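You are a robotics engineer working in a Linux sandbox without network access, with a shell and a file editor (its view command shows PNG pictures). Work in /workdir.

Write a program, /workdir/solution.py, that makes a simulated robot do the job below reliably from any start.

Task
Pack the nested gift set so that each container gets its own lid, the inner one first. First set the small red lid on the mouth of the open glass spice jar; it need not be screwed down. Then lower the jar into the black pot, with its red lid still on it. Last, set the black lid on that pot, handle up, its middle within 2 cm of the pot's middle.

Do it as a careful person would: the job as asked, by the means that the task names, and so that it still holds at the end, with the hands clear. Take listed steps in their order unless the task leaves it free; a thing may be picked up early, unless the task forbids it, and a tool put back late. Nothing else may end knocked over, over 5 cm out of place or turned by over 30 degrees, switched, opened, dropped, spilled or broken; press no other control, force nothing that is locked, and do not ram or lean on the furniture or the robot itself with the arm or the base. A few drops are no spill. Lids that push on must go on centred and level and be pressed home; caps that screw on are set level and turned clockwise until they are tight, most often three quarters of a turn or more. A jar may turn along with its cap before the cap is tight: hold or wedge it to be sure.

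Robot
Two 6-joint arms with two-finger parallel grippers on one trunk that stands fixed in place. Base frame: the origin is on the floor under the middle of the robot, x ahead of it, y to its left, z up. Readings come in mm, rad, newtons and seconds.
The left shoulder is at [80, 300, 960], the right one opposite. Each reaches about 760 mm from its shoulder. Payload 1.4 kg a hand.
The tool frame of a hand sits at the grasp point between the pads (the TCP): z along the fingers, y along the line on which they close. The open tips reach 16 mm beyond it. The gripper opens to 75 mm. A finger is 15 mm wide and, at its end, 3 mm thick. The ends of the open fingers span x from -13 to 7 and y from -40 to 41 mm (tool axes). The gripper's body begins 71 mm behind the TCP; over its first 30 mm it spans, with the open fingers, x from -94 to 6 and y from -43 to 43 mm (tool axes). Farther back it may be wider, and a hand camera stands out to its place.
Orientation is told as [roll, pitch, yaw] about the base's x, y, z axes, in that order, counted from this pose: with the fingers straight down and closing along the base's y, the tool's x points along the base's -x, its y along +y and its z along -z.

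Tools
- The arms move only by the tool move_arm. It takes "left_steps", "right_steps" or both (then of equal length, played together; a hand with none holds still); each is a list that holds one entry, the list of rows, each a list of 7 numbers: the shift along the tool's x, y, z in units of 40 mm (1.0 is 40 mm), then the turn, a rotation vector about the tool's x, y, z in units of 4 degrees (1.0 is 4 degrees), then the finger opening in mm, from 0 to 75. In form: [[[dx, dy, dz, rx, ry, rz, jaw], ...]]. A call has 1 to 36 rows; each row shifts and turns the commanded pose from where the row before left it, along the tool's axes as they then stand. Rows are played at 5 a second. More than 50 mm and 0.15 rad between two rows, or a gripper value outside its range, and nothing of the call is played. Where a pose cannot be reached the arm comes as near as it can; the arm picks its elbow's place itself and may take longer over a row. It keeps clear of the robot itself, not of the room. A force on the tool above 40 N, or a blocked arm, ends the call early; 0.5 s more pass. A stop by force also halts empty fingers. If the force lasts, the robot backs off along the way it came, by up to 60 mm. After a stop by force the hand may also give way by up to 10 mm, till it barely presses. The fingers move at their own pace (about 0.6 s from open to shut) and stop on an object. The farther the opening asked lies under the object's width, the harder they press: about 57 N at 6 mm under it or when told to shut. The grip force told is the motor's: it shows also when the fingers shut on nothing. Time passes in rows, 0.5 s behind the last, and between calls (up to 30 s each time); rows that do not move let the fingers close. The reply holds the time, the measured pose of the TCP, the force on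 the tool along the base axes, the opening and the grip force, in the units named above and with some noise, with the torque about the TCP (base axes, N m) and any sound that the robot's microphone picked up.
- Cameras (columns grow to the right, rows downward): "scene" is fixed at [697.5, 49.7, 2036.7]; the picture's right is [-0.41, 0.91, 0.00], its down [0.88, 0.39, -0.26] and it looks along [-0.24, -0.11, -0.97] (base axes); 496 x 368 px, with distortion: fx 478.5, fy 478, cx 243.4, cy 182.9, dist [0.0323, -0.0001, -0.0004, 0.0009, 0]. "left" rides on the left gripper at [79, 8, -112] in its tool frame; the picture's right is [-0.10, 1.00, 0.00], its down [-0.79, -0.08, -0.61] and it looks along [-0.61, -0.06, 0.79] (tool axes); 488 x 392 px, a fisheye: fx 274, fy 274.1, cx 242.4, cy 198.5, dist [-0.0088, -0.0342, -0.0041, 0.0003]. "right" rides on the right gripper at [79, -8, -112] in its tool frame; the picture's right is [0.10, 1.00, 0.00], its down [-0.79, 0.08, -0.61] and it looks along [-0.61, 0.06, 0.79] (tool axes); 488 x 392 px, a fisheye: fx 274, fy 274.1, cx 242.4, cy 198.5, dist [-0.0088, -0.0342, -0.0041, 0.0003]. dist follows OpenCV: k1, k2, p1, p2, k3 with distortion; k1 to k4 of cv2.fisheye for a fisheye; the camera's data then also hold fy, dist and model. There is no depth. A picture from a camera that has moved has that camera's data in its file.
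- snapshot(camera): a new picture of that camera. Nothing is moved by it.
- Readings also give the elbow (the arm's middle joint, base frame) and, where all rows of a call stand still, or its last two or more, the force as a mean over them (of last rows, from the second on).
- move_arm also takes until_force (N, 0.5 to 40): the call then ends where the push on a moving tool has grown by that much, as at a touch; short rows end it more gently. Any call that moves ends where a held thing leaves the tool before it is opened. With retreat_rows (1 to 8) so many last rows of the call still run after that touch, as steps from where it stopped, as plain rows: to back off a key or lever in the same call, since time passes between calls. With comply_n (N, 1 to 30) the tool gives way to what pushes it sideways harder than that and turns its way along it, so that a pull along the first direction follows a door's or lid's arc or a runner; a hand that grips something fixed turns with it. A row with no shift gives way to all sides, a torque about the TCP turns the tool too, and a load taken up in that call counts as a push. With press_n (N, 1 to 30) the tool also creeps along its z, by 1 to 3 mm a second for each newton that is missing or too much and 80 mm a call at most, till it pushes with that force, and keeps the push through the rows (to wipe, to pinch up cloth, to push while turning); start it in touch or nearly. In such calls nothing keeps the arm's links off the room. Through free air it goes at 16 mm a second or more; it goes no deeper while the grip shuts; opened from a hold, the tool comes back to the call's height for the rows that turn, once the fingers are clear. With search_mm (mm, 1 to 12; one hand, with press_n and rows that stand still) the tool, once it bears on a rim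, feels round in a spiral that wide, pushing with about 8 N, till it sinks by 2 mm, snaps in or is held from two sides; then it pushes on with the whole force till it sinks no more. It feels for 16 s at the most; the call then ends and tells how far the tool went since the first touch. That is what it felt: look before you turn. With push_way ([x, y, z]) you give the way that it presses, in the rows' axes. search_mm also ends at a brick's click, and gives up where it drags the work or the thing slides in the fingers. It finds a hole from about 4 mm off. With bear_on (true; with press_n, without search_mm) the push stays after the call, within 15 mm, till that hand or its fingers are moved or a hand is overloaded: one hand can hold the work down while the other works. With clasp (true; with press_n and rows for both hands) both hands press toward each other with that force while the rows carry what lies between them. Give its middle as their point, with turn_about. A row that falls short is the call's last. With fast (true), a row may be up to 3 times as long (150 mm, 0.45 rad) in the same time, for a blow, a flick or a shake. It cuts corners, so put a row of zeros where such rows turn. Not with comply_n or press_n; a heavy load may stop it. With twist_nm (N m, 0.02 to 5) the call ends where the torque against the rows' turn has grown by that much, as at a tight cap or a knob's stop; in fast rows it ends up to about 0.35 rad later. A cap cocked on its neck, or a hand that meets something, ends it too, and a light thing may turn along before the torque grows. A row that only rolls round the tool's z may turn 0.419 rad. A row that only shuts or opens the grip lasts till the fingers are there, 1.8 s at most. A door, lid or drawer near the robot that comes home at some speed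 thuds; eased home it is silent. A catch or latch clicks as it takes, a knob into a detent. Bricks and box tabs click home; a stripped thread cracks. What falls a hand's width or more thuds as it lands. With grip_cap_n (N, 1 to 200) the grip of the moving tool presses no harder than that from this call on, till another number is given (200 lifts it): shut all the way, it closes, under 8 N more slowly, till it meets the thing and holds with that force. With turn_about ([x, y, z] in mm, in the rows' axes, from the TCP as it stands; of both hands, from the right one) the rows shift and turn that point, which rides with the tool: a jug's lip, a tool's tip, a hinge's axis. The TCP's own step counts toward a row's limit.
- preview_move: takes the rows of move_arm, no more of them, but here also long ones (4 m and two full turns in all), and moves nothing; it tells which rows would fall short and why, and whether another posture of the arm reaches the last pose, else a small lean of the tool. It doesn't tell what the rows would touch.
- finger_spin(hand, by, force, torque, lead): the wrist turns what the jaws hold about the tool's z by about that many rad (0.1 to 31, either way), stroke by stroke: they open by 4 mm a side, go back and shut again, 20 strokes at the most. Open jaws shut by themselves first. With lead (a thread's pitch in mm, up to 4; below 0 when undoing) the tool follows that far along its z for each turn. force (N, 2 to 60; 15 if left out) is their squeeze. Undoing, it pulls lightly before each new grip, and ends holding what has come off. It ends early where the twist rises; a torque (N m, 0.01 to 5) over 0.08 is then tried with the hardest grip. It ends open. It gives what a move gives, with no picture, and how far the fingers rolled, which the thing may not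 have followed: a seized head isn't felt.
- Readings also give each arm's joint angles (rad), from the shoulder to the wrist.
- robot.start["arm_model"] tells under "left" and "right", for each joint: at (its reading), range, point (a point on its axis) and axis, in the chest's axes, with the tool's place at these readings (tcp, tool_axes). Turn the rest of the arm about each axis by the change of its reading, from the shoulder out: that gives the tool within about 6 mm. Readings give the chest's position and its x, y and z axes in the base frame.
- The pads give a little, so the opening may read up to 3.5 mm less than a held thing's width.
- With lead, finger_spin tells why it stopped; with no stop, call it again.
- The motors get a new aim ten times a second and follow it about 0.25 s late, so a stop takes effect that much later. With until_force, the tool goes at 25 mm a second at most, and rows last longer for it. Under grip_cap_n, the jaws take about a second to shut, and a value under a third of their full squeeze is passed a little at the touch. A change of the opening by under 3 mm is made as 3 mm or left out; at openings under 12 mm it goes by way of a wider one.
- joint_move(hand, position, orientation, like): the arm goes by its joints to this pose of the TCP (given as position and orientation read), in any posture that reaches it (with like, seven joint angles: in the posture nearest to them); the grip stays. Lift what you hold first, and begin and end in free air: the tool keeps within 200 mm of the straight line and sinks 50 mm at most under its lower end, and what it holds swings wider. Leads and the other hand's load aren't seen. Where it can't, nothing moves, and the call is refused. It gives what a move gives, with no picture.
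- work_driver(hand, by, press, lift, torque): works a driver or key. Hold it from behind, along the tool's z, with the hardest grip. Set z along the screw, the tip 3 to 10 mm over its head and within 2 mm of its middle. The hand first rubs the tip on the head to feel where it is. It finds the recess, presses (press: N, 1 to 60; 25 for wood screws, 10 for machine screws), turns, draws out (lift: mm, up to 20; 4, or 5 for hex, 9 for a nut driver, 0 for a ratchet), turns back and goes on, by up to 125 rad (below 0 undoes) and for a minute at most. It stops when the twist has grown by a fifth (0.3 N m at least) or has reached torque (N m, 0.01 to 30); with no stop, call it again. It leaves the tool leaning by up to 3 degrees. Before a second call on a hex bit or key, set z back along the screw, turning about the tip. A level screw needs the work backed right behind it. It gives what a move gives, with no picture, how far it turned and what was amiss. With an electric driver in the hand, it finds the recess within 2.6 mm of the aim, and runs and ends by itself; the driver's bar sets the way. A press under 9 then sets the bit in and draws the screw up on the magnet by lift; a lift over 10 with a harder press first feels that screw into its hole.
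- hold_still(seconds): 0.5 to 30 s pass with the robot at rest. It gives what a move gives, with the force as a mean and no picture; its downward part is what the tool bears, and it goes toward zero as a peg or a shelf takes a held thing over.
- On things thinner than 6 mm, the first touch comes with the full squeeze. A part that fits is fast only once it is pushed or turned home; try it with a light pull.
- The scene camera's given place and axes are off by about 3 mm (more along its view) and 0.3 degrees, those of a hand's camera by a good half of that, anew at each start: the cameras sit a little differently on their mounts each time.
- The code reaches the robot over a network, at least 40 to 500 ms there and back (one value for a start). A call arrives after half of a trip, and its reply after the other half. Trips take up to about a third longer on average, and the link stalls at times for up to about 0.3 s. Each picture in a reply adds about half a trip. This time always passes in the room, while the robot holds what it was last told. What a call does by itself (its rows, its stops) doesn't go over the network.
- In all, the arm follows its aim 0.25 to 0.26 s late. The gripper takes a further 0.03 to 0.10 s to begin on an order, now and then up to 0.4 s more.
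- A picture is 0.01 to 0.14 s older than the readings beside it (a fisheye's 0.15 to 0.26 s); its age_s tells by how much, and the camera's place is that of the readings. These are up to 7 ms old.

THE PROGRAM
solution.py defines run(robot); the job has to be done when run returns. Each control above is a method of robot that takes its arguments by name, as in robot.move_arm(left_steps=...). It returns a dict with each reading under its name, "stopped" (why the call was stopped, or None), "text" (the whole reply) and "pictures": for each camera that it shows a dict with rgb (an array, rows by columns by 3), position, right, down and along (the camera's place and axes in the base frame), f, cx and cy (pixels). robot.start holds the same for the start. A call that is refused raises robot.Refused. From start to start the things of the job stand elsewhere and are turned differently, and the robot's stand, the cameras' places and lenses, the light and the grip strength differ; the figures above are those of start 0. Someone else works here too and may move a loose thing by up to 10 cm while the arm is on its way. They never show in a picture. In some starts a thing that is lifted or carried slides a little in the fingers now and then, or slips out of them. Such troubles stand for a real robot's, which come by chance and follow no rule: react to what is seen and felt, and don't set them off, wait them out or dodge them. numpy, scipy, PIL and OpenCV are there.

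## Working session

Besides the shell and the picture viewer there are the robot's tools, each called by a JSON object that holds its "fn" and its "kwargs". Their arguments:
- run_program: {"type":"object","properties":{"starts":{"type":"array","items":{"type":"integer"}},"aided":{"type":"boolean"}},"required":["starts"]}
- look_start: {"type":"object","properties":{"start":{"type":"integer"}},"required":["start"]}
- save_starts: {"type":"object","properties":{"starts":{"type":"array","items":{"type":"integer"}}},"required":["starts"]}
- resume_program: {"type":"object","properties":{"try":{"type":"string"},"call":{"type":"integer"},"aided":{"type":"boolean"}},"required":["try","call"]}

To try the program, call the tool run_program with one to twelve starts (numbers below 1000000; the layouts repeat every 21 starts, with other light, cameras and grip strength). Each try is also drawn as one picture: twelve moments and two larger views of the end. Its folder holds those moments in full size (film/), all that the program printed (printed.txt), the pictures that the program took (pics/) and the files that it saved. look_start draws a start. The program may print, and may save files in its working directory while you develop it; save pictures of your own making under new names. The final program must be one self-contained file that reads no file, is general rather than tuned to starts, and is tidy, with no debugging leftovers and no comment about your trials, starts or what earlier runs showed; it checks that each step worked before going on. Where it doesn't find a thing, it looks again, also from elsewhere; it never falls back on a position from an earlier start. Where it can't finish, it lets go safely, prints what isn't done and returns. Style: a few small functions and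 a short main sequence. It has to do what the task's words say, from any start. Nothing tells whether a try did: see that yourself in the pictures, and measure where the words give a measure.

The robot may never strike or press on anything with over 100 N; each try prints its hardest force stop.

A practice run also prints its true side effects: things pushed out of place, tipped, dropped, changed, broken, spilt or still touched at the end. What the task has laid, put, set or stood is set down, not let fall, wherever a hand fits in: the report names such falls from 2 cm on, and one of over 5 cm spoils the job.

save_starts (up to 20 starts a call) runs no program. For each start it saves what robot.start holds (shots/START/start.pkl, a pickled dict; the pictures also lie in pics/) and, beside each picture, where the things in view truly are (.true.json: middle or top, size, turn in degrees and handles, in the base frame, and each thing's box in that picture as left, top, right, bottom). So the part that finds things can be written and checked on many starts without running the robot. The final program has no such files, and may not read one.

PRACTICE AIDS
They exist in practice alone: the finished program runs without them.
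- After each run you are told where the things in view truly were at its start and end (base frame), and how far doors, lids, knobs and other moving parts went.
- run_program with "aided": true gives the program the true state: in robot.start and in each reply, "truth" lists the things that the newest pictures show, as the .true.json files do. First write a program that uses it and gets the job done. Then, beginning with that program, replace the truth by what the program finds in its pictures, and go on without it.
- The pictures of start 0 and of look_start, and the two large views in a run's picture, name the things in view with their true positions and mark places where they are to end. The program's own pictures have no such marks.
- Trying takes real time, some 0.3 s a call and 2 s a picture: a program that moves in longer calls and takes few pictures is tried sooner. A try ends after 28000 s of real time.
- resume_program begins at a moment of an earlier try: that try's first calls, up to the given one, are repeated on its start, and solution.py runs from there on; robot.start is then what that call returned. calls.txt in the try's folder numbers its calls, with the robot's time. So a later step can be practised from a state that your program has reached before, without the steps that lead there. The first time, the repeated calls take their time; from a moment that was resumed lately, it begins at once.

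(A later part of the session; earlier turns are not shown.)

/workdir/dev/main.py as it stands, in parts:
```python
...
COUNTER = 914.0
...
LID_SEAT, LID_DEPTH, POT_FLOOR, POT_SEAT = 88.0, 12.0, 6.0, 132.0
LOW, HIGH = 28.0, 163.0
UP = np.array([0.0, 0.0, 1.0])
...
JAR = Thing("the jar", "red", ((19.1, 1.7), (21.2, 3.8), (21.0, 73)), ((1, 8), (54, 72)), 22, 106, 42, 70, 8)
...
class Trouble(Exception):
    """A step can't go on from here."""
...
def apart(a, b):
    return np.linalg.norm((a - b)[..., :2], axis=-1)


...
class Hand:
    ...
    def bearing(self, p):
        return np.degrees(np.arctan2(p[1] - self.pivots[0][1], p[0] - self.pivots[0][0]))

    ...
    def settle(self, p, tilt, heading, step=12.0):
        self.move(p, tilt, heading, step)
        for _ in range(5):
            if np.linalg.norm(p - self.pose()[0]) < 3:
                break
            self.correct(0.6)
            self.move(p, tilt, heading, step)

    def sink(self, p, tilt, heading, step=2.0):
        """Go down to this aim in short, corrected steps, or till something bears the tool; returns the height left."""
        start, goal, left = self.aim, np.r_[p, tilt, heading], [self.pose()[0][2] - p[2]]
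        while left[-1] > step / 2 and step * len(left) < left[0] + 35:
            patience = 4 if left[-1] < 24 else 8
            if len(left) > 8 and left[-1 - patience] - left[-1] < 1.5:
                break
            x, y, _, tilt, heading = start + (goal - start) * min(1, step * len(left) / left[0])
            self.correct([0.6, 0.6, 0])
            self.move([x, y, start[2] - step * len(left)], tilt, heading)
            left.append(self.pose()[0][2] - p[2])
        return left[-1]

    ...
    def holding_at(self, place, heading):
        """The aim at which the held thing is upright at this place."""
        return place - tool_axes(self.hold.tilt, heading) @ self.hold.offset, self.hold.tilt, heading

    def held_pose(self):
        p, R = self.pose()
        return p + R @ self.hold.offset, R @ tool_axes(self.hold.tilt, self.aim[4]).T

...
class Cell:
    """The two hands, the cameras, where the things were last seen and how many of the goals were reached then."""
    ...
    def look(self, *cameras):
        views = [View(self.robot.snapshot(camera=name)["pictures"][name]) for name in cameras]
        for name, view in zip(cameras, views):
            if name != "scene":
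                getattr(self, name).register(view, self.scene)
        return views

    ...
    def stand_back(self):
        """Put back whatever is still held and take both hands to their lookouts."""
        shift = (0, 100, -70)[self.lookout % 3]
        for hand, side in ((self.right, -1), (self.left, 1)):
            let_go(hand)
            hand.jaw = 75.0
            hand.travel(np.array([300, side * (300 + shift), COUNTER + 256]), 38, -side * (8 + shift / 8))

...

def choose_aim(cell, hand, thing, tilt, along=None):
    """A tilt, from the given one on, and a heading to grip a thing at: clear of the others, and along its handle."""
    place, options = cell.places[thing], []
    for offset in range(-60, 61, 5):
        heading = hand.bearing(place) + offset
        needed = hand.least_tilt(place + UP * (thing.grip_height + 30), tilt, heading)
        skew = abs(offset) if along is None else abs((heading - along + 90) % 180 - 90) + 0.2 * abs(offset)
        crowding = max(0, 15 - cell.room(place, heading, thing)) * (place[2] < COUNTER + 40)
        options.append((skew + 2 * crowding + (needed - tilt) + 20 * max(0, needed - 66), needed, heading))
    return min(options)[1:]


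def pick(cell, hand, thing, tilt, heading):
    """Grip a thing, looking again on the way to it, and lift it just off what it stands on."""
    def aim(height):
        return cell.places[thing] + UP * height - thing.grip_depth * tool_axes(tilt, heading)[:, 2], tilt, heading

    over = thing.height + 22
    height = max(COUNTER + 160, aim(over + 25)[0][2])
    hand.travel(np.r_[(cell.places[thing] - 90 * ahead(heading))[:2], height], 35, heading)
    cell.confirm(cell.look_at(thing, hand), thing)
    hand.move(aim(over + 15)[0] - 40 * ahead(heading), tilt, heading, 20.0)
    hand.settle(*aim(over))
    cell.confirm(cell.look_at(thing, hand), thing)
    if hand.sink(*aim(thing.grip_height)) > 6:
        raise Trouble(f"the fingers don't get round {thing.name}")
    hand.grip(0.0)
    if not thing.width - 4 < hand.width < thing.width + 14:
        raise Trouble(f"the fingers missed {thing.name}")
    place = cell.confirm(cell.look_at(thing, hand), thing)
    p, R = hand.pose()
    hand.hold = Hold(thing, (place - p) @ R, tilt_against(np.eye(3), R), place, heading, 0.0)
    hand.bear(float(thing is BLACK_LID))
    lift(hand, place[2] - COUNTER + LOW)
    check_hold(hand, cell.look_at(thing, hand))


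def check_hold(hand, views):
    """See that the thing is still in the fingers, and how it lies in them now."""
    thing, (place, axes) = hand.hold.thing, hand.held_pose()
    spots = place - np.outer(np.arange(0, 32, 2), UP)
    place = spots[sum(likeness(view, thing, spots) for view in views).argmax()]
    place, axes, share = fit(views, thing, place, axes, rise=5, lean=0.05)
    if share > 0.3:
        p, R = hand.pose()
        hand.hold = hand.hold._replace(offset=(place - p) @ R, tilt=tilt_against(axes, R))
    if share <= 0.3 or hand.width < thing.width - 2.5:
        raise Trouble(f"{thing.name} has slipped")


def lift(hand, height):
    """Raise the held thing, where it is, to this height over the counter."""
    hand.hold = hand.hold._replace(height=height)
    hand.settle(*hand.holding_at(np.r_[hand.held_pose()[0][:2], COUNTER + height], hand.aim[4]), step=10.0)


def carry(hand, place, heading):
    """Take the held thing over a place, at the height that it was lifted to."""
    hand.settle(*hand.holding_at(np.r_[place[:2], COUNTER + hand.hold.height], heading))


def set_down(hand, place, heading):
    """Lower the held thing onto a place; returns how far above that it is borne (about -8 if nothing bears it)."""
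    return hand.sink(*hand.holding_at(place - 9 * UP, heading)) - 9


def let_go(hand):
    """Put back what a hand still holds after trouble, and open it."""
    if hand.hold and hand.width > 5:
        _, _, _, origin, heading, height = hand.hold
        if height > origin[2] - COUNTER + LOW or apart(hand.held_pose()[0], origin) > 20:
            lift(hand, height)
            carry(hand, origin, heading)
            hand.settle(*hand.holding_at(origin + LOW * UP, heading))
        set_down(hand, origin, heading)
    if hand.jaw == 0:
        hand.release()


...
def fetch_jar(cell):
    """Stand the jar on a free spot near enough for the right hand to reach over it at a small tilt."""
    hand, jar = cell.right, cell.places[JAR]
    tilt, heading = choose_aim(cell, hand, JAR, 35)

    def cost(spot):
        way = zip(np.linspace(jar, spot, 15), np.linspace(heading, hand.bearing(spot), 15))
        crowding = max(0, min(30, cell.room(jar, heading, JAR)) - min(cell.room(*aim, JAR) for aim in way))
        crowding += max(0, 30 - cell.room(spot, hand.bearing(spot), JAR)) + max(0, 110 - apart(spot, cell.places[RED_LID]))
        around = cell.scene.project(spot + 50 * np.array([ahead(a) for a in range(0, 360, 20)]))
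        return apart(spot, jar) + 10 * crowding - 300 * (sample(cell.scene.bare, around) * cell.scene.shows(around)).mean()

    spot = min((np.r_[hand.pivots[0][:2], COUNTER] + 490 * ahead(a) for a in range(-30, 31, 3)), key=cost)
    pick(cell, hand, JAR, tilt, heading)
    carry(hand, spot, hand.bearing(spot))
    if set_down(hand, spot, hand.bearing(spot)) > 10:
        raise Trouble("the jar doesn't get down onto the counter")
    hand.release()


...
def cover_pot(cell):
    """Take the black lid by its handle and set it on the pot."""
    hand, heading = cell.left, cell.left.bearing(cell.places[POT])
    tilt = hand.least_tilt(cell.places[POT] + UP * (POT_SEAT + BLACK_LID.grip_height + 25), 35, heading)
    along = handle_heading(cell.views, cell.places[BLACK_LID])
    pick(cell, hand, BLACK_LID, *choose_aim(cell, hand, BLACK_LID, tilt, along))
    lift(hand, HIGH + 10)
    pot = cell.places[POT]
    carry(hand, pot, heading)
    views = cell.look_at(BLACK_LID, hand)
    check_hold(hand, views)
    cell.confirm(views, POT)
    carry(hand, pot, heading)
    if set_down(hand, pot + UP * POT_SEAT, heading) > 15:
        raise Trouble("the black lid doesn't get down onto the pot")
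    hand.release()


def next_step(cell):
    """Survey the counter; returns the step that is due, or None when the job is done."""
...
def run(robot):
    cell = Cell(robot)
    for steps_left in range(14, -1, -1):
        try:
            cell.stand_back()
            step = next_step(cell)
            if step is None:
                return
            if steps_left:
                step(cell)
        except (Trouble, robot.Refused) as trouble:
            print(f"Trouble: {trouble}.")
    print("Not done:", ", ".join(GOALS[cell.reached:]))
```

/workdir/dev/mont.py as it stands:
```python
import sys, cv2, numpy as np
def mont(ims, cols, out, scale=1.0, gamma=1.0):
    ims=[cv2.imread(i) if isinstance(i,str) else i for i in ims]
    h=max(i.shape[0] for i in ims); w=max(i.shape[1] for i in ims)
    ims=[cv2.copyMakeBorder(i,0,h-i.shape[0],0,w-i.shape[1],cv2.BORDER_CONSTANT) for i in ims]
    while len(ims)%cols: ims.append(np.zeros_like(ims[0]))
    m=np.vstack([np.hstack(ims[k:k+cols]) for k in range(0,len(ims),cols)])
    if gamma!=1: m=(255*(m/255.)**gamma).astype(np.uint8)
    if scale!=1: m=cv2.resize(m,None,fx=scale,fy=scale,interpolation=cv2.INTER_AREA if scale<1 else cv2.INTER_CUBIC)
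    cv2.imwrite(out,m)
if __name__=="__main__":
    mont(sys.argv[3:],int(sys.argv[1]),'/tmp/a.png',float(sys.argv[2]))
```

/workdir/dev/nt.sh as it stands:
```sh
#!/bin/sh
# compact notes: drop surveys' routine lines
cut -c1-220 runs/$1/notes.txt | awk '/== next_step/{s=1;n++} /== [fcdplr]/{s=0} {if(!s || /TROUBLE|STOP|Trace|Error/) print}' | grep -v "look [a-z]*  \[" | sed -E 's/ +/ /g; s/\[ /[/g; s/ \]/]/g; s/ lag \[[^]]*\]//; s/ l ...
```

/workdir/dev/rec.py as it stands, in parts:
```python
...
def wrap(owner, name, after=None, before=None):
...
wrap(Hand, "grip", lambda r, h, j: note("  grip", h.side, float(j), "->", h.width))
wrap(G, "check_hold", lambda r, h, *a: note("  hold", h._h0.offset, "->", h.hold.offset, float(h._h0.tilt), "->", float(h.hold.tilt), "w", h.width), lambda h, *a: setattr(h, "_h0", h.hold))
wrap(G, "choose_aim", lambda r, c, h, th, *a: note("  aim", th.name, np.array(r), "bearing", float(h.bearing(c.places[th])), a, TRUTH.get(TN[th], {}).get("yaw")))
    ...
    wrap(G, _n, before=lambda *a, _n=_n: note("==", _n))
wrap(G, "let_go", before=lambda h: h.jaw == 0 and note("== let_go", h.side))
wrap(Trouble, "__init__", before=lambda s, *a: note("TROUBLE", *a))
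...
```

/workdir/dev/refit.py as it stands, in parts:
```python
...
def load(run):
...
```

```bash
cd /workdir && ls runs/015_start66 && cat runs/015_start66/printed.txt | head -30; sh dev/nt.sh 015_start66 | tail -42 | head -30; cat dev/lg.py; python dev/lg.py 015_start66 right 222 238
```

```text
calls.txt
film
film.png
log.pkl
notes.txt
pics
printed.txt
solution.py
Trouble: the right arm stopped short: stopped in row 15 (right hand): the held thing left the tool; the commanded pose is now the measured one.
Trouble: the jar isn't to be seen.
Trouble: the jar isn't to be seen.
Trouble: the jar isn't to be seen.
Trouble: the jar isn't to be seen.
Trouble: the jar isn't to be seen.
Trouble: the jar isn't to be seen.
Trouble: the jar isn't to be seen.
Trouble: the jar isn't to be seen.
Trouble: the jar isn't to be seen.
Trouble: the jar isn't to be seen.
Trouble: the jar isn't to be seen.
Trouble: the jar isn't to be seen.
Not done: the jar in the pot, the black lid on the pot
[125] fit jar 1 [550.7 -374.3 913.9] q 0.63 | err [2.7 4.7 -0.1]
[135] sink [34. -8.5] miss [0.7 0.5 20.1] tilt 34.29 20.14
[138] settle [34. -8.5] miss [-0.4 0.3 0.4] tilt 34.01 
[145] sink [34. -8.5] miss [0.1 -0.6 0.6] tilt 34.01 0.59
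[146] fit red lid 1 [550.8 -375. 1025.3] lean [0.7 0.5] q 0.97 | err [1.9 5.1 0.3] tilt 1
[146] hold [10.5 -0.5 14.8] -> [10.6 -0.5 14.6] 34.01 -> 34.05 w 38.00
[146] fit jar 1 [550.7 -373.7 913.9] q 0.67 | err [2.7 5.3 -0.1]
[156] sink [34.1 -8.5] miss [-0. -0.5 21.6] tilt 34.04 21.57
[157] settle [34.1 -8.5] miss [-0.6 -0.1 -2.] tilt 34.05 
[164] sink [34.1 -8.5] miss [0.7 -0.2 -0.] tilt 34.05 -0.03
[165] fit red lid 1 [550.2 -375.1 1025.4] lean [1.1 0.5] q 0.99 | err [1.4 4.9 0.4] tilt 1
[165] hold [10.6 -0.5 14.6] -> [10.7 -0.5 14.4] 34.05 -> 33.87 w 38.00
[165] fit jar 1 [550.7 -373.7 913.9] q 0.62 | err [2.7 5.3 -0.1]
[181] sink [33.9 -8.5] miss [-0.7 0.2 10.] tilt 33.88 9.96
[182] grip right 62.00 -> 61.90
[189] == pack_jar
[189] aim jar [33. -8.4] bearing -8.39 (33,) -153.00
[193] fit jar 1 [553. -374.2 913.9] q 0.72 | err [2. 4.8 -0.1]
[195] settle [33. -8.4] miss [-1.3 -0.8 1.8] tilt 33.00 
[196] fit jar 1 [553.3 -373.8 913.9] q 0.60 | err [2.3 5.2 -0.1]
[223] sink [33. -8.4] miss [0.5 0.7 0.9] tilt 33.00 0.91
[224] grip right 0.00 -> 42.20
[225] fit jar 1 [554.4 -375. 913.9] q 0.69 | err [3.4 5. -0.1] tilt 1
[227] settle [33.2 -8.4] miss [-1.2 0.6 -1.3] tilt 33.15 
[228] fit jar 1 [552.8 -373.7 940.9] lean [1. -1.5] q 0.83 | err [3.6 5. -0.1] tilt 1
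[228] hold [38.6 -0.2 66.7] -> [38.9 0.7 66.9] 33.15 -> 34.32 w 42.20
[229] STOP stopped in row 15 (right hand): held thing left the tool; the commanded pose is now the measured one clock: 307.5 | left_position: [299.7, 299.4, 1170.0] | left_orientation: [0.0, -0.659, -0.133] | left_co
[229] TROUBLE right arm stopped short: stopped in row 15 (right hand): the held thing left the tool; the commanded pose is now the measured one
[229] == let_go right
[230] grip right 24.00 -> 23.90
import pickle,sys,numpy as np
np.set_printoptions(precision=1,suppress=True,linewidth=200)
L,F=pickle.load(open(f'runs/{sys.argv[1]}/log.pkl','rb')); side=sys.argv[2]
for a,b in zip(sys.argv[3::2],sys.argv[4::2]):
  for i in range(int(a),int(b)+1):
    tag,r=L[i]
    if tag=='snap': print(i,'snap',list(r['pictures']),[(t['name'],t['centre'],t['tilt']) for t in r.get('truth',[]) if 'tilt' in t]); continue
    print(i,round(r['clock'],1),np.array(r[side+'_position']),np.degrees(r[side+'_orientation']),np.array(r[side+'_contact_force']),r[side+'_gripper_width'],r[side+'_gripper_force'],r['stopped'] or '',[l for l in r['text'].split('\n') if 'sound' in l.lower() or 'hear' in l.lower()] or '')
222 294.6 [ 548.2 -385.8 1005.4] [  2.3 -38.5 -11. ] [2.  0.5 1.3] 74.9 0.3  
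223 295.9 [ 549.  -385.4 1005. ] [  2.3 -38.6 -11. ] [ 4.3 -1.6  2.4] 74.9 0.1  
224 297.8 [ 549.3 -385.8 1005.4] [  2.4 -38.8 -11.1] [ 1.8 -0.3  1.5] 42.2 54.1  
225 snap ['right'] [('lid', [551.0, -381.0, 1012.0], 1), ('paprika jar', [551.0, -380.0, 964.0], 1), ('black pot', [493.0, -15.0, 983.0], 0), ('black pot lid', [547.0, 324.0, 949.0], 0), ('white enamel bowl', [715.0, -525.0, 953.0], 0), ('lemon', [690.0, -710.0, 942.0], 0), ('glass bowl', [950.0, -560.0, 955.0], 0)]
226 300.4 [ 546.5 -384.5 1027.9] [  2.4 -38.8 -11. ] [-7.   0.5 -4.4] 42.2 54.2  
227 301.6 [ 548.3 -385.1 1032.1] [  2.4 -38.7 -11. ] [-7.2  2.  -6.4] 42.2 54.1  
228 snap ['right'] [('lid', [550.0, -381.0, 1039.0], 1), ('paprika jar', [550.0, -380.0, 991.0], 1), ('black pot', [493.0, -15.0, 983.0], 0), ('black pot lid', [547.0, 324.0, 949.0], 0), ('white enamel bowl', [715.0, -525.0, 953.0], 0), ('lemon', [690.0, -710.0, 942.0], 0), ('glass bowl', [950.0, -560.0, 955.0], 0)]
229 307.5 [ 548.8 -385.3 1164.4] [  3.2 -50.3 -11.3] [-1.8  1.1 -2.2] 0.0 41.0 stopped in row 15 (right hand): the held thing left the tool; the commanded pose is now the measured one ['heard: thud']
230 308.8 [ 548.3 -385.2 1166.8] [  3.2 -50.5 -11.3] [-4.7  0.1 -4.5] 23.9 0.0  
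231 310.9 [ 519.7 -380.9 1191.8] [  3.3 -50.9 -11.4] [ 6.5 -1.1  7.9] 23.9 0.1  
232 312.5 [ 518.3 -380.7 1194.6] [  3.2 -51.3 -11.3] [ 5.5 -1.   5.8] 74.9 0.0  
233 315.1 [ 302.2 -312.2 1186.1] [  0.5 -44.1   6.4] [ 0.2  1.5 -0.1] 74.9 0.0  
234 316.2 [ 301.9 -311.8 1186. ] [  0.6 -44.1   6.4] [ 0.2 -1.4  0.9] 74.9 0.1  
235 snap ['scene'] [('lid', [557.0, -485.0, 936.0], 90), ('paprika jar', [556.0, -438.0, 936.0], 90), ('black pot', [493.0, -15.0, 983.0], 0), ('black pot lid', [547.0, 324.0, 949.0], 0)]
236 snap ['left'] [('lid', [557.0, -485.0, 936.0], 90), ('paprika jar', [556.0, -438.0, 936.0], 90), ('black pot', [493.0, -15.0, 983.0], 0), ('black pot lid', [547.0, 324.0, 949.0], 0)]
237 snap ['right'] [('lid', [557.0, -485.0, 936.0], 90), ('paprika jar', [556.0, -438.0, 936.0], 90), ('black pot', [493.0, -15.0, 983.0], 0), ('black pot lid', [547.0, 324.0, 949.0], 0)]
238 322.3 [ 301.8 -310.8 1185.7] [  0.7 -44.    6.5] [-0.3 -0.6 -2.3] 74.9 0.0  
```

```bash
cd /workdir && sh dev/nt.sh 015_start75 | head -30; python dev/lg.py 015_start75 right 44 66; cat dev/x1.py
```

```text
[9] == fetch_jar
[9] aim jar [52.6 32.4] bearing 12.44 (35,) 34.00
[13] fit jar 1 [667.3 -164.6 914.] q 0.78 | err [0.3 -0.6 0.]
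[17] settle [52.6 32.4] miss [0.3 0.2 -2.] tilt 56.71 
[18] fit jar 1 [670.5 -161.5 914.] q 0.60 | err [3.5 2.5 0.]
[44] sink [52.6 32.4] miss [0.7 -0.6 -3.6] tilt 52.62 -3.64
[45] grip right 0.00 -> 42.00
[46] fit jar 1 [667.6 -161.7 914.] q 0.66 | err [1.6 0.3 0.] tilt 2
[51] settle [51.8 32.4] miss [-0.9 0.4 -1.] tilt 53.55 
[52] fit jar 1 [665.8 -160.6 941.4] lean [-2.3 0.] q 0.74 | err [-1.2 -0.6 1.3] tilt 2
[52] hold [53.4 1.5 46.4] -> [53.5 0.9 44.1] 51.76 -> 50.72 w 42.00
[53] STOP stopped in row 9 (right hand): held thing left the tool; the commanded pose is now the measured one clock: 69.4 | left_position: [299.0, 300.5, 1168.7] | left_orientation: [0.004, -0.653, -0.134] | left_con
[53] TROUBLE right arm stopped short: stopped in row 9 (right hand): the held thing left the tool; the commanded pose is now the measured one
[53] == let_go right
[56] STOP stopped in row 1 (right hand): held thing left the tool; the commanded pose is now the measured one clock: 73.2 | left_position: [299.0, 300.5, 1168.7] | left_orientation: [0.004, -0.653, -0.134] | left_con
[56] TROUBLE right arm stopped short: stopped in row 1 (right hand): the held thing left the tool; the commanded pose is now the measured one
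[56] == let_go right
[57] grip right 24.00 -> 24.10
[64] TROUBLE jar isn't to be seen
[73] TROUBLE jar isn't to be seen
[82] TROUBLE jar isn't to be seen
[91] TROUBLE jar isn't to be seen
[100] TROUBLE jar isn't to be seen
[109] TROUBLE jar isn't to be seen
[118] TROUBLE jar isn't to be seen
[127] TROUBLE jar isn't to be seen
[136] TROUBLE jar isn't to be seen
[145] TROUBLE jar isn't to be seen
[154] TROUBLE jar isn't to be seen
[163] TROUBLE jar isn't to be seen
44 57.6 [ 669.6 -159.7  982.5] [  0.3 -51.3  32.7] [3.9 0.7 0.7] 75.1 0.1  
45 59.3 [ 669.9 -159.4  982.5] [  0.1 -51.3  32.9] [ 2.2  0.6 -0.1] 42.0 50.0  
46 snap ['right'] [('lid', [560.0, -270.0, 923.0], 0), ('paprika jar', [666.0, -162.0, 964.0], 2), ('black pot', [473.0, -84.0, 983.0], 0), ('black pot lid', [645.0, 254.0, 949.0], 0), ('butcher block board', [1015.0, -110.0, 933.0], 0), ('white enamel bowl', [765.0, -525.0, 953.0], 0)]
47 61.4 [ 668.  -159.6  999.7] [ -0.1 -51.6  33. ] [-10.9  -1.8  -4.9] 42.0 49.7  
48 62.4 [ 669.3 -159.7 1004.1] [ -0.2 -51.7  33.2] [-10.   -1.3  -5.6] 42.0 50.0  
49 63.5 [ 670.4 -159.7 1004.1] [  0.1 -51.9  32.8] [11.3  1.5  1.7] 42.0 49.9  
50 64.5 [ 669.4 -159.4  998.9] [  0.5 -51.5  32.5] [11.5  1.   1.8] 42.0 50.2  
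51 65.7 [ 669.3 -159.  1009.6] [  0.4 -52.3  32.8] [13.   2.5  1.6] 42.0 50.0  
52 snap ['right'] [('lid', [560.0, -270.0, 923.0], 0), ('paprika jar', [665.0, -160.0, 990.0], 2), ('black pot', [473.0, -84.0, 983.0], 0), ('black pot lid', [645.0, 254.0, 949.0], 0), ('butcher block board', [1015.0, -110.0, 933.0], 0), ('white enamel bowl', [765.0, -525.0, 953.0], 0)]
53 69.4 [ 643.4 -221.4 1024.2] [ -0.1 -52.4  22.1] [ 0.4 -0.3  0.9] 28.1 50.3 stopped in row 9 (right hand): the held thing left the tool; the commanded pose is now the measured one 
54 70.7 [ 645.2 -219.8 1023.2] [  0.2 -51.7  21.9] [-10.7  -1.2  -0.8] 28.1 50.1  
55 71.8 [ 649.3 -217.2 1022.5] [ -0.1 -52.9  22.4] [-5.4 -0.9  1. ] 27.8 50.0  
56 73.2 [ 646.  -220.9 1009.7] [ -0.3 -51.7  22.2] [0.9 0.1 2.6] 0.0 38.3 stopped in row 1 (right hand): the held thing left the tool; the commanded pose is now the measured one 
57 74.5 [ 646.6 -220.1 1010.5] [ -0.2 -51.9  22.3] [-1.7 -0.4 -0.5] 24.1 0.1  
58 76.5 [ 617.3 -232.5 1033.1] [  0.2 -51.7  21.4] [7.8 0.5 2.2] 24.1 0.0  
59 78.3 [ 614.2 -232.3 1137.5] [ -0.8 -56.4  22.5] [8.7 0.2 4.8] 75.1 0.0  
60 81.3 [ 309.2 -297.4 1169.8] [  0.1 -38.3   8.7] [2.1 0.7 5.5] 75.1 0.0  
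61 82.4 [ 309.1 -297.3 1169.6] [  0.2 -38.3   8.7] [1.  0.9 1.8] 75.1 0.1  
62 snap ['scene'] [('lid', [560.0, -270.0, 923.0], 0), ('paprika jar', [738.0, -345.0, 935.0], 90), ('black pot', [473.0, -84.0, 983.0], 0), ('black pot lid', [645.0, 254.0, 949.0], 0)]
63 snap ['left'] [('lid', [560.0, -270.0, 923.0], 0), ('paprika jar', [738.0, -345.0, 935.0], 90), ('black pot', [473.0, -84.0, 983.0], 0), ('black pot lid', [645.0, 254.0, 949.0], 0)]
64 snap ['right'] [('lid', [560.0, -270.0, 923.0], 0), ('paprika jar', [738.0, -345.0, 935.0], 90), ('black pot', [473.0, -84.0, 983.0], 0), ('black pot lid', [645.0, 254.0, 949.0], 0)]
65 87.7 [ 306.8 -296.5 1165.7] [  0.3 -37.4   8.8] [ 1.2 -0.2 -0.1] 75.1 0.1  
66 89.7 [ 305.5 -394.1 1168.7] [ -0.5 -46.8  21.2] [1.4 0.9 1.1] 75.1 0.1  

JAR = JAR._replace(grip_height=40)
def run(robot):
    cell = Cell(robot); hand = cell.right
    cell.stand_back(); next_step(cell)
    try:
        pick(cell, hand, JAR, *choose_aim(cell, hand, JAR, 33))
        lift(hand, HIGH)
        check_hold(hand, cell.look("right"))
        carry(hand, cell.places[POT], hand.bearing(cell.places[POT]))
        check_hold(hand, cell.look("right"))
    except Trouble as t:
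        print(t); cell.look("right", "scene")
```

```bash
cd /workdir && grep -l RELAXED runs/*/notes.txt; grep -h RELAXED runs/*/notes.txt; grep -n "" runs/015_start73/calls.txt | sed -n 315,328p; python - <<'E'
import re
s=open('/workdir/dev/main.py').read()
s=s.replace("for offset in range(-60, 61, 5):","for offset in range(-45, 46, 5):")
open('/workdir/dev/main.py','w').write(s)
E
cat > dev/x2.py <<'E'

def run(robot):
    cell = Cell(robot); cell.reached = 2
    cell.stand_back(); next_step(cell)
    try:
        cover_pot(cell)
    except Trouble as t:
        print(t); cell.look("left", "scene")
E
cat dev/main.py dev/x2.py dev/rec.py > solution.py; grep -n "" runs/015_start69/calls.txt | sed -n 218,228p
```

```text
315:315 394.8 s move_arm
316:316 395.8 s move_arm
317:317 397.1 s move_arm
318:318 399.2 s move_arm
319:319 401.0 s move_arm
320:320 404.6 s move_arm
321:321 405.6 s move_arm
322:322 406.0 s snapshot
323:323 406.6 s snapshot
324:324 407.2 s snapshot
325:325 410.4 s move_arm
326:326 410.9 s snapshot
327:327 411.4 s snapshot
328:328 412.0 s snapshot
218:218 198.9 s move_arm
219:219 199.9 s move_arm
220:220 201.7 s move_arm
221:221 203.1 s move_arm
222:222 206.5 s move_arm
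223:223 207.3 s move_arm
224:224 207.4 s snapshot
225:225 207.5 s snapshot
226:226 207.7 s snapshot
227:227 211.2 s move_arm
228:228 211.4 s snapshot
```

{"fn": "resume_program", "kwargs": {"try": "015_start73", "call": 321, "aided": true}}

```text
start 73: the program ran to its end; ended at 515 s after 87 calls; force stops 0; side effects: none; picture: runs/019_start73/film.png
truly, at the start (base frame, mm): lid middle [510.0, -270.0, 923.0], turned -90.0 degrees; paprika jar middle [684.0, -229.0, 964.0], turned 156.0 degrees; black pot middle [582.0, -22.0, 983.0], turned 141.0 degrees; black pot lid middle [539.0, 309.0, 949.0], turned -94.0 degrees
truly, at the end (base frame, mm): lid middle [583.0, -26.0, 1017.0], turned -66.0 degrees; paprika jar middle [583.0, -26.0, 970.0], turned 176.0 degrees; black pot middle [565.0, -33.0, 983.0], turned 140.0 degrees; black pot lid middle [563.0, -34.0, 1081.0], turned 147.0 degrees
```

{"fn": "resume_program", "kwargs": {"try": "015_start69", "call": 223, "aided": true}}

```text
start 69: the program ran to its end; ended at 243 s after 45 calls; force stops 0; side effects: none; picture: runs/020_start69/film.png
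truly, at the start (base frame, mm): lid middle [510.0, -270.0, 923.0], turned -90.0 degrees; paprika jar middle [571.0, -159.0, 964.0], turned -29.0 degrees; black pot middle [574.0, -6.0, 983.0], turned -88.0 degrees; black pot lid middle [434.0, 237.0, 949.0], turned 92.0 degrees
truly, at the end (base frame, mm): lid middle [593.0, 5.0, 1017.0], turned -67.0 degrees; paprika jar middle [593.0, 5.0, 970.0], turned -17.0 degrees; black pot middle [574.0, -6.0, 983.0], turned -88.0 degrees; black pot lid middle [430.0, 237.0, 949.0], turned 126.0 degrees
the left arm stopped short: stopped in row 4 (left hand): the held thing left the tool; the commanded pose is now the measured one
```

```bash
cd /workdir && sed -i 's#/== \[fcdplr\]/{s=0}#/== [fcdplrst]/{s=0}#' dev/nt.sh; sh dev/nt.sh 019_start73; sh dev/nt.sh 020_start69; python dev/lg.py 020_start69 left 28 48
```

```text
[6] == cover_pot
[6] aim black lid [63.8 45.9] bearing 0.94 (63.7890625, np.int64(84)) -94.00
[12] fit black lid 3 [543.1 307.8 914.2] q 0.90 | err [4.1 -1.2 0.2]
[16] settle [63.8 45.9] miss [1. -0.1 1.5] tilt 63.79 
[19] fit black lid 3 [543.5 307.6 914.5] q 0.89 | err [4.5 -1.4 0.5]
[35] sink [63.8 45.9] miss [-0.3 0.8 -0.1] tilt 63.79 -0.06
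[36] grip left 0.00 -> 11.50
[39] look left MISS [0. 0. 0.] [0. 0. 0.]
[39] fit black lid 3 [544.3 310.6 914.5] q 0.79 | err [3.3 -3.4 0.5]
[44] settle [64.5 45.9] miss [0.1 -0.1 -2.2] tilt 64.48 
[47] fit black lid 3 [546.1 314.7 934.8] lean [0.9 -1.4] q 0.66 | err [4.7 -0.2 -3.2] tilt 2
[47] hold [56.5 1.7 31.] -> [58.2 2.5 36.] 64.48 -> 63.51 w 11.50
[50] settle [63.5 45.9] miss [-0.5 0. -0.4] tilt 63.51 
[54] settle [63.5 -33.4] miss [1. -0. -0.3] tilt 65.58 
[57] look left MISS [0. 0. 0.] [0. 0. 0.]
[57] fit black lid 3 [569.2 -40.3 1090.8] lean [-0.7 -1.1] q 0.77 | err [2.8 -2. 3.8] tilt 1
[57] hold [58.2 2.5 36.] -> [54.7 -1.9 34.] 63.51 -> 65.53 w 11.50
[57] fit pot 3 [568.8 -36.3 914.] q 0.66 | err [3.9 -3.3 0.]
[60] settle [65.5 -33.4] miss [0.3 -1.4 -1.6] tilt 65.53 
[81] sink [65.5 -33.4] miss [-0. 0.2 16.4] tilt 65.53 16.41
[83] grip left 35.50 -> 35.30
[84] cpu 5.98
[6] == cover_pot
[6] aim black lid [62.5 -54.5] bearing -9.46 (62.5, np.int64(93)) 92.00
[12] fit black lid 3 [431.7 238.4 914.] q 0.99 | err [-2.4 1.4 -0.]
[15] settle [62.5 -54.5] miss [1. 0.7 -1.1] tilt 62.50 
[18] fit black lid 3 [431.6 238.4 914.] q 0.89 | err [-2.4 1.4 0.]
[34] sink [62.5 -54.5] miss [-1.1 -0.2 -0.8] tilt 62.50 -0.80
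[35] grip left 0.00 -> 11.60
[38] look left MISS [0. 0. 0.] [0. 0. 0.]
[38] fit black lid 3 [431.4 237.6 913.9] q 0.84 | err [-2.6 1.6 -0.1]
[40] STOP stopped in row 4 (left hand): held thing left the tool; the commanded pose is now the measured one clock: 242.6 | left_position: [442.1, 234.1, 1011.8] | left_orientation: [0.009, -1.103, -0.955] | left_con
[40] TROUBLE left arm stopped short: stopped in row 4 (left hand): the held thing left the tool; the commanded pose is now the measured one
[42] cpu 6.39
28 232.6 [435.4 237.2 984. ] [ -4.8 -61.1 -49. ] [-0.6  0.4  0.6] 75.1 0.0  
29 233.4 [435.2 237.3 983. ] [ -4.8 -61.1 -49. ] [2.5 1.2 2.1] 75.1 0.0  
30 234.2 [434.6 236.7 980.7] [ -4.7 -61.1 -49.1] [0.4 1.5 1.6] 75.1 0.1  
31 235.0 [435.9 235.9 978.9] [ -4.4 -61.1 -49.5] [-3.7  0.   0.5] 75.1 0.1  
32 235.7 [436.5 237.1 976.5] [ -4.6 -61.  -49.2] [-0.3  0.   1. ] 75.1 0.1  
33 236.5 [435.1 237.4 973.5] [ -5.  -60.9 -48.7] [ 0.  -1.2  3.5] 75.1 0.1  
34 237.3 [433.7 236.7 971.1] [ -5.3 -60.8 -48.5] [ 0.3 -0.2  1.8] 75.1 0.0  
35 238.5 [436.  237.  971.6] [ -3.8 -61.1 -50.3] [1.4 0.1 2.1] 11.6 53.8  
36 snap ['scene'] [('lid', [593.0, 5.0, 1017.0], 0), ('paprika jar', [593.0, 5.0, 970.0], 0), ('black pot', [574.0, -6.0, 983.0], 0), ('black pot lid', [434.0, 236.0, 949.0], 0)]
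37 snap ['left'] [('lid', [593.0, 5.0, 1017.0], 0), ('paprika jar', [593.0, 5.0, 970.0], 0), ('black pot', [574.0, -6.0, 983.0], 0), ('black pot lid', [434.0, 236.0, 949.0], 0)]
38 snap ['right'] [('lid', [593.0, 5.0, 1017.0], 0), ('paprika jar', [593.0, 5.0, 970.0], 0), ('black pot', [574.0, -6.0, 983.0], 0), ('black pot lid', [434.0, 236.0, 949.0], 0)]
39 241.2 [436.4 236.7 972.4] [ -3.7 -61.3 -50.4] [-0.1  0.7 -1.7] 11.6 53.8  
40 242.6 [ 442.1  234.1 1011.8] [  0.5 -63.2 -54.7] [ 0.4 -1.5 -1.8] 0.0 42.0 stopped in row 4 (left hand): the held thing left the tool; the commanded pose is now the measured one 
41 snap ['left'] [('lid', [593.0, 5.0, 1017.0], 0), ('paprika jar', [593.0, 5.0, 970.0], 0), ('black pot', [574.0, -6.0, 983.0], 0), ('black pot lid', [430.0, 237.0, 949.0], 0)]
42 snap ['scene'] [('lid', [593.0, 5.0, 1017.0], 0), ('paprika jar', [593.0, 5.0, 970.0], 0), ('black pot', [574.0, -6.0, 983.0], 0), ('black pot lid', [430.0, 237.0, 949.0], 0)]Traceback (most recent call last):
  File "/workdir/dev/lg.py", line 6, in <module>
    tag,r=L[i]
          ~^^^
IndexError: list index out of range
```

```bash
cd /workdir && cat dev/pv.py; python dev/pv.py 3 1.3 020_start69 17 37 41; grep -n "" runs/020_start69/notes.txt | sed -n 12,40p | cut -c1-250
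```

```text
import pickle,sys,numpy as np; sys.path.insert(0,'dev')
from mont import mont
ims=[]
for a in sys.argv[3:]:
    if 'start' in a: L,F=pickle.load(open(f'runs/{a}/log.pkl','rb')); continue
    for c,p in L[int(a)][1]['pictures'].items():
        im=p['rgb'][...,::-1]; ims.append(np.ascontiguousarray(im if c=='scene' else im[::-1,::-1]))
mont(ims,int(sys.argv[1]),'/tmp/a.png',float(sys.argv[2]),0.75)
12:[6] == cover_pot
13:[6]   aim the black lid [ 62.5 -54.5] bearing -9.46 (62.5, np.int64(93)) 92.00
14:[12]   look left  [-0.1  1.1 -3.2] [-0.1 -0.1  0.2]
15:[12]   look right  [0.3 0.3 0.5] [-0.  0. -0.]
16:[12]   fit the black lid 3 [431.7 238.4 914. ] moved [ 0.1  0.1 -0. ] lean [-0.  0.] q 0.99 | err [-2.4  1.4 -0. ] tilt 0
17:[15]   settle left [ 430.1  240.6 1007.4] [ 62.5 -54.5] miss [ 1.   0.7 -1.1] [-0.1 -0.2  0.1] tilt 62.50 lag [ 0.8 -4.  11.5 -4.2  2.   2.5] 
18:[18]   look left  [-2.6 -0.6 -0.6] [-0.   0.2 -0. ]
19:[18]   look right  [0.3 0.1 0.4] [-0.  0.  0.]
20:[18]   fit the black lid 3 [431.6 238.4 914. ] moved [-0.1  0.   0. ] lean [-0. -0.] q 0.89 | err [-2.4  1.4  0. ] tilt 0
21:[34]   sink left [430.  240.6 977.4] [ 62.5 -54.5] miss [-1.1 -0.2 -0.8] [-0.   0.2  0.3] tilt 62.50 lag [-0.8 -2.3  3.2 18.9  0.8 -7. ] -0.80
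22:[35]   grip left 0.00 -> 11.60
23:[38]   look left MISS [0. 0. 0.] [0. 0. 0.]
24:[38]   look right  [ 0.1 -0.2  0.6] [-0. -0.  0.]
25:[38]   fit the black lid 3 [431.4 237.6 913.9] moved [-0.2 -0.8 -0.1] lean [ 0. -0.] q 0.84 | err [-2.6  1.6 -0.1] tilt 0
26:[40] STOP stopped in row 4 (left hand): the held thing left the tool; the commanded pose is now the measured one clock: 242.6 | left_position: [442.1, 234.1, 1011.8] | left_orientation: [0.009, -1.103, -0.955] | left_contact_force: [0.4, -1.5, -1.
27:[40] TROUBLE the left arm stopped short: stopped in row 4 (left hand): the held thing left the tool; the commanded pose is now the measured one
28:[42]   look left  [-0.6  0.4 -0.1] [0.1 0.1 0. ]
29:[42] cpu 6.39
```

View /tmp/a.png

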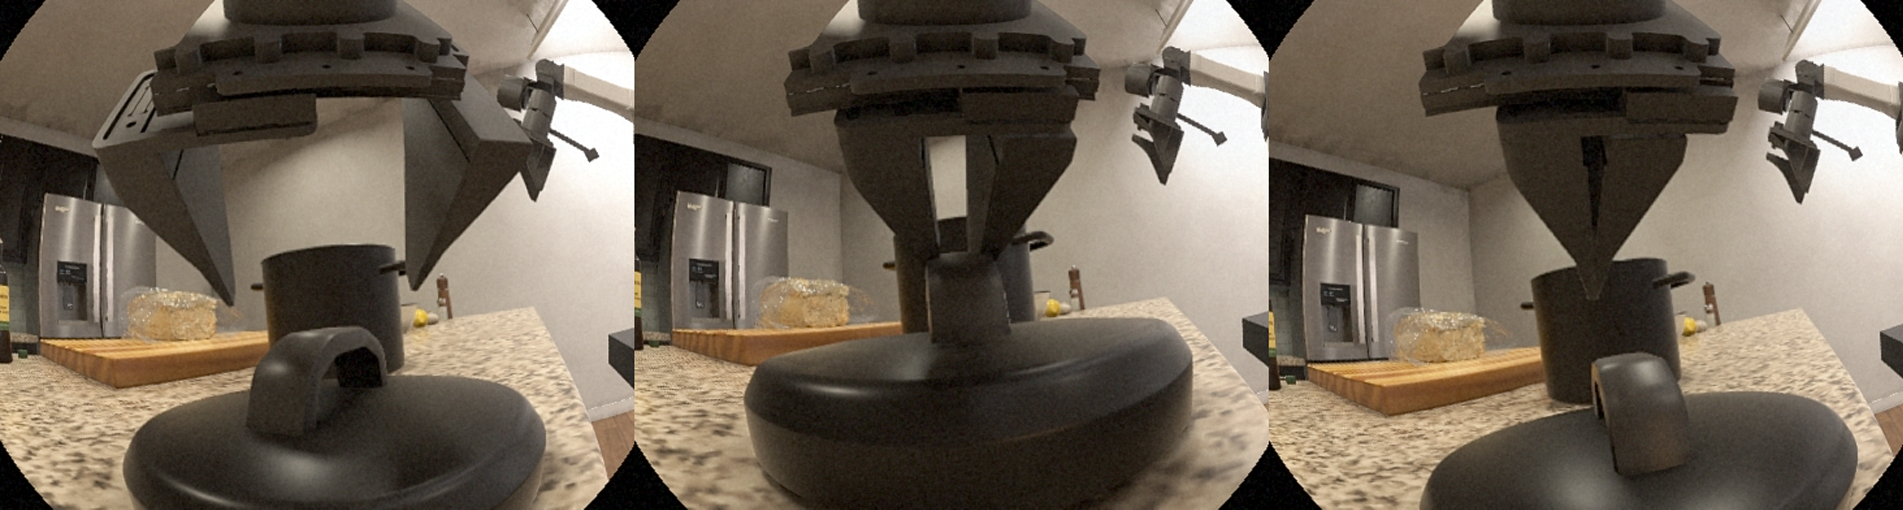

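```bash
cd /workdir && cat > dev/x2.py <<'E'

def run(robot):
    cell = Cell(robot)
    cell.stand_back(); cell.look("scene", "left", "right")
E
cat dev/main.py dev/x2.py dev/rec.py > solution.py
```

```text
(no output)
```

{"fn": "resume_program", "kwargs": {"try": "015_start66", "call": 234, "aided": true}}

```text
start 66: the program ran to its end; ended at 323 s after 9 calls; force stops 0; side effects: spice paprika was dropped, not set down; picture: runs/021_start66/film.png
truly, at the start (base frame, mm): lid middle [510.0, -270.0, 923.0], turned -90.0 degrees; paprika jar middle [669.0, -261.0, 964.0], turned -142.0 degrees; black pot middle [493.0, -15.0, 983.0], turned -2.0 degrees; black pot lid middle [547.0, 324.0, 949.0], turned -62.0 degrees
truly, at the end (base frame, mm): lid middle [676.0, -402.0, 936.0], turned -99.0 degrees; paprika jar middle [629.0, -395.0, 936.0], turned -99.0 degrees; black pot middle [493.0, -15.0, 983.0], turned -2.0 degrees; black pot lid middle [547.0, 324.0, 949.0], turned -62.0 degrees
```

```bash
cd /workdir && python dev/pv.py 3 1.3 021_start66 0 ; python - <<'E'
import pickle
L,F=pickle.load(open('/workdir/runs/021_start66/log.pkl','rb'))
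print([(i,t) for i,(t,r) in enumerate(L)])
E
```

```text
[(0, 'start'), (1, 'move_arm'), (2, 'move_arm'), (3, 'move_arm'), (4, 'snap'), (5, 'snap'), (6, 'snap')]
```

View /tmp/a.png

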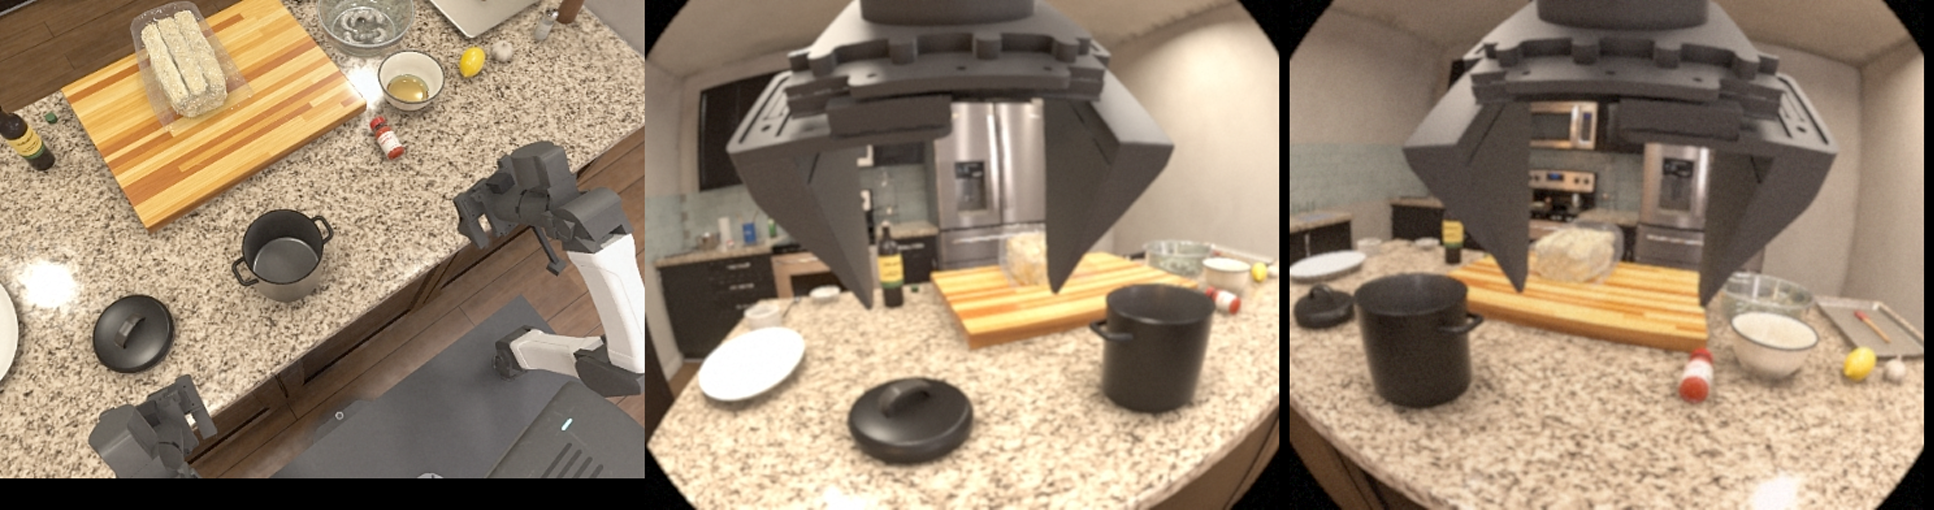

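```bash
cd /workdir && cp dev/main.py dev/main_v2.py && python - <<'E'
s=open('/workdir/dev/main.py').read()
def rep(a,b):
    global s
    assert s.count(a)==1,(s.count(a),a)
    s=s.replace(a,b)
rep("LOW, HIGH = 28.0, 163.0","LOW, HIGH = 16.0, 163.0")
rep("patience = 4 if left[-1] < 24 else 8","patience = 6 if left[-1] < 24 else 8")
rep('''def choose_aim(cell, hand, thing, tilt, along=None):
    """A tilt, from the given one on, and a heading to grip a thing at: clear of the others, and along its handle."""
''','''def choose_aim(cell, hand, thing, tilt, along=None):
    """A tilt, from the given one on, and a heading to grip a thing at: clear of the others, and along its handle.

    The closing fingers turn a handle into line that is up to 45 degrees off."""
''')
rep('''def pick(cell, hand, thing, tilt, heading):
    """Grip a thing, looking again on the way to it, and lift it just off what it stands on."""
''','''def pick(cell, hand, thing, tilt, heading, lower=0.0):
    """Grip a thing (this much lower than usual), looking again on the way, and lift it just off what it stands on."""
''')
rep("if hand.sink(*aim(thing.grip_height)) > 6:","if hand.sink(*aim(thing.grip_height - lower)) > 6:")
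rep('''def check_hold(hand, views):
    """See that the thing is still in the fingers, and how it lies in them now."""
    thing, (place, axes) = hand.hold.thing, hand.held_pose()
    spots = place - np.outer(np.arange(0, 32, 2), UP)
''','''def measure_hold(hand, views):
    """See how the held thing lies in the fingers now; False if it isn't seen there."""
    thing, (place, axes) = hand.hold.thing, hand.held_pose()
    spots = place - np.outer(np.arange(0, 0.45 * thing.height + 4, 2), UP)
''')
rep('''    if share <= 0.3 or hand.width < thing.width - 2.5:
        raise Trouble(f"{thing.name} has slipped")


def lift(hand, height):
    """Raise the held thing, where it is, to this height over the counter."""
    hand.hold = hand.hold._replace(height=height)
    hand.settle(*hand.holding_at(np.r_[hand.held_pose()[0][:2], COUNTER + height], hand.aim[4]), step=10.0)
''','''    return share > 0.3


def check_hold(hand, views):
    if not measure_hold(hand, views) or hand.width < hand.hold.thing.width - 2.5:
        raise Trouble(f"{hand.hold.thing.name} has slipped")


def lift(hand, height, heading=None):
    """Raise the held thing, where it is, to this height over the counter, turning to the heading if one is given."""
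    hand.hold = hand.hold._replace(height=height)
    place = np.r_[hand.held_pose()[0][:2], COUNTER + height]
    hand.settle(*hand.holding_at(place, hand.aim[4] if heading is None else heading), step=10.0)
''')
rep('''def let_go(hand):
    """Put back what a hand still holds after trouble, and open it."""
    if hand.hold and hand.width > 5:
        _, _, _, origin, heading, height = hand.hold
        if height > origin[2] - COUNTER + LOW or apart(hand.held_pose()[0], origin) > 20:
            lift(hand, height)
            carry(hand, origin, heading)
            hand.settle(*hand.holding_at(origin + LOW * UP, heading))
        set_down(hand, origin, heading)
    if hand.jaw == 0:
''','''def let_go(cell, hand):
    """After trouble, put down what a hand still holds (where it came from, if it is up high) and open the hand."""
    if hand.hold and hand.width > 5:
        thing, _, _, origin, heading, height = hand.hold
        measure_hold(hand, cell.look(hand.side))
        if height > origin[2] - COUNTER + LOW:
            lift(hand, height)
            carry(hand, origin, hand.bearing(origin))
            hand.settle(*hand.holding_at(origin + 2 * LOW * UP, heading))
            set_down(hand, origin, heading)
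        elif hand.width > thing.width - 2.5:
            set_down(hand, np.r_[hand.held_pose()[0][:2], origin[2]], hand.aim[4])
    if hand.jaw == 0:
''')
rep("            let_go(hand)\n","            let_go(self, hand)\n")
rep("    pick(cell, hand, JAR, tilt, heading)\n    carry","    pick(cell, hand, JAR, tilt, heading, lower=22)\n    carry")
rep("    lift(hand, HIGH + 10)\n","    lift(hand, HIGH + 10, hand.bearing(hand.hold.origin))\n")
rep('''            print(f"Trouble: {trouble}.")
''','''            print(f"Trouble: {trouble}.")
        if cell.lookout > 6:
            break
''')
open('/workdir/dev/main.py','w').write(s)
r=open('/workdir/dev/rec.py').read()
r=r.replace('wrap(G, "check_hold",','wrap(G, "measure_hold",').replace('before=lambda h: h.jaw == 0','before=lambda c, h: h.jaw == 0')
open('/workdir/dev/rec.py','w').write(r)
E
cat dev/main.py dev/rec.py > solution.py; python -c "import ast;ast.parse(open('solution.py').read())"
```

```text
(no output)
```

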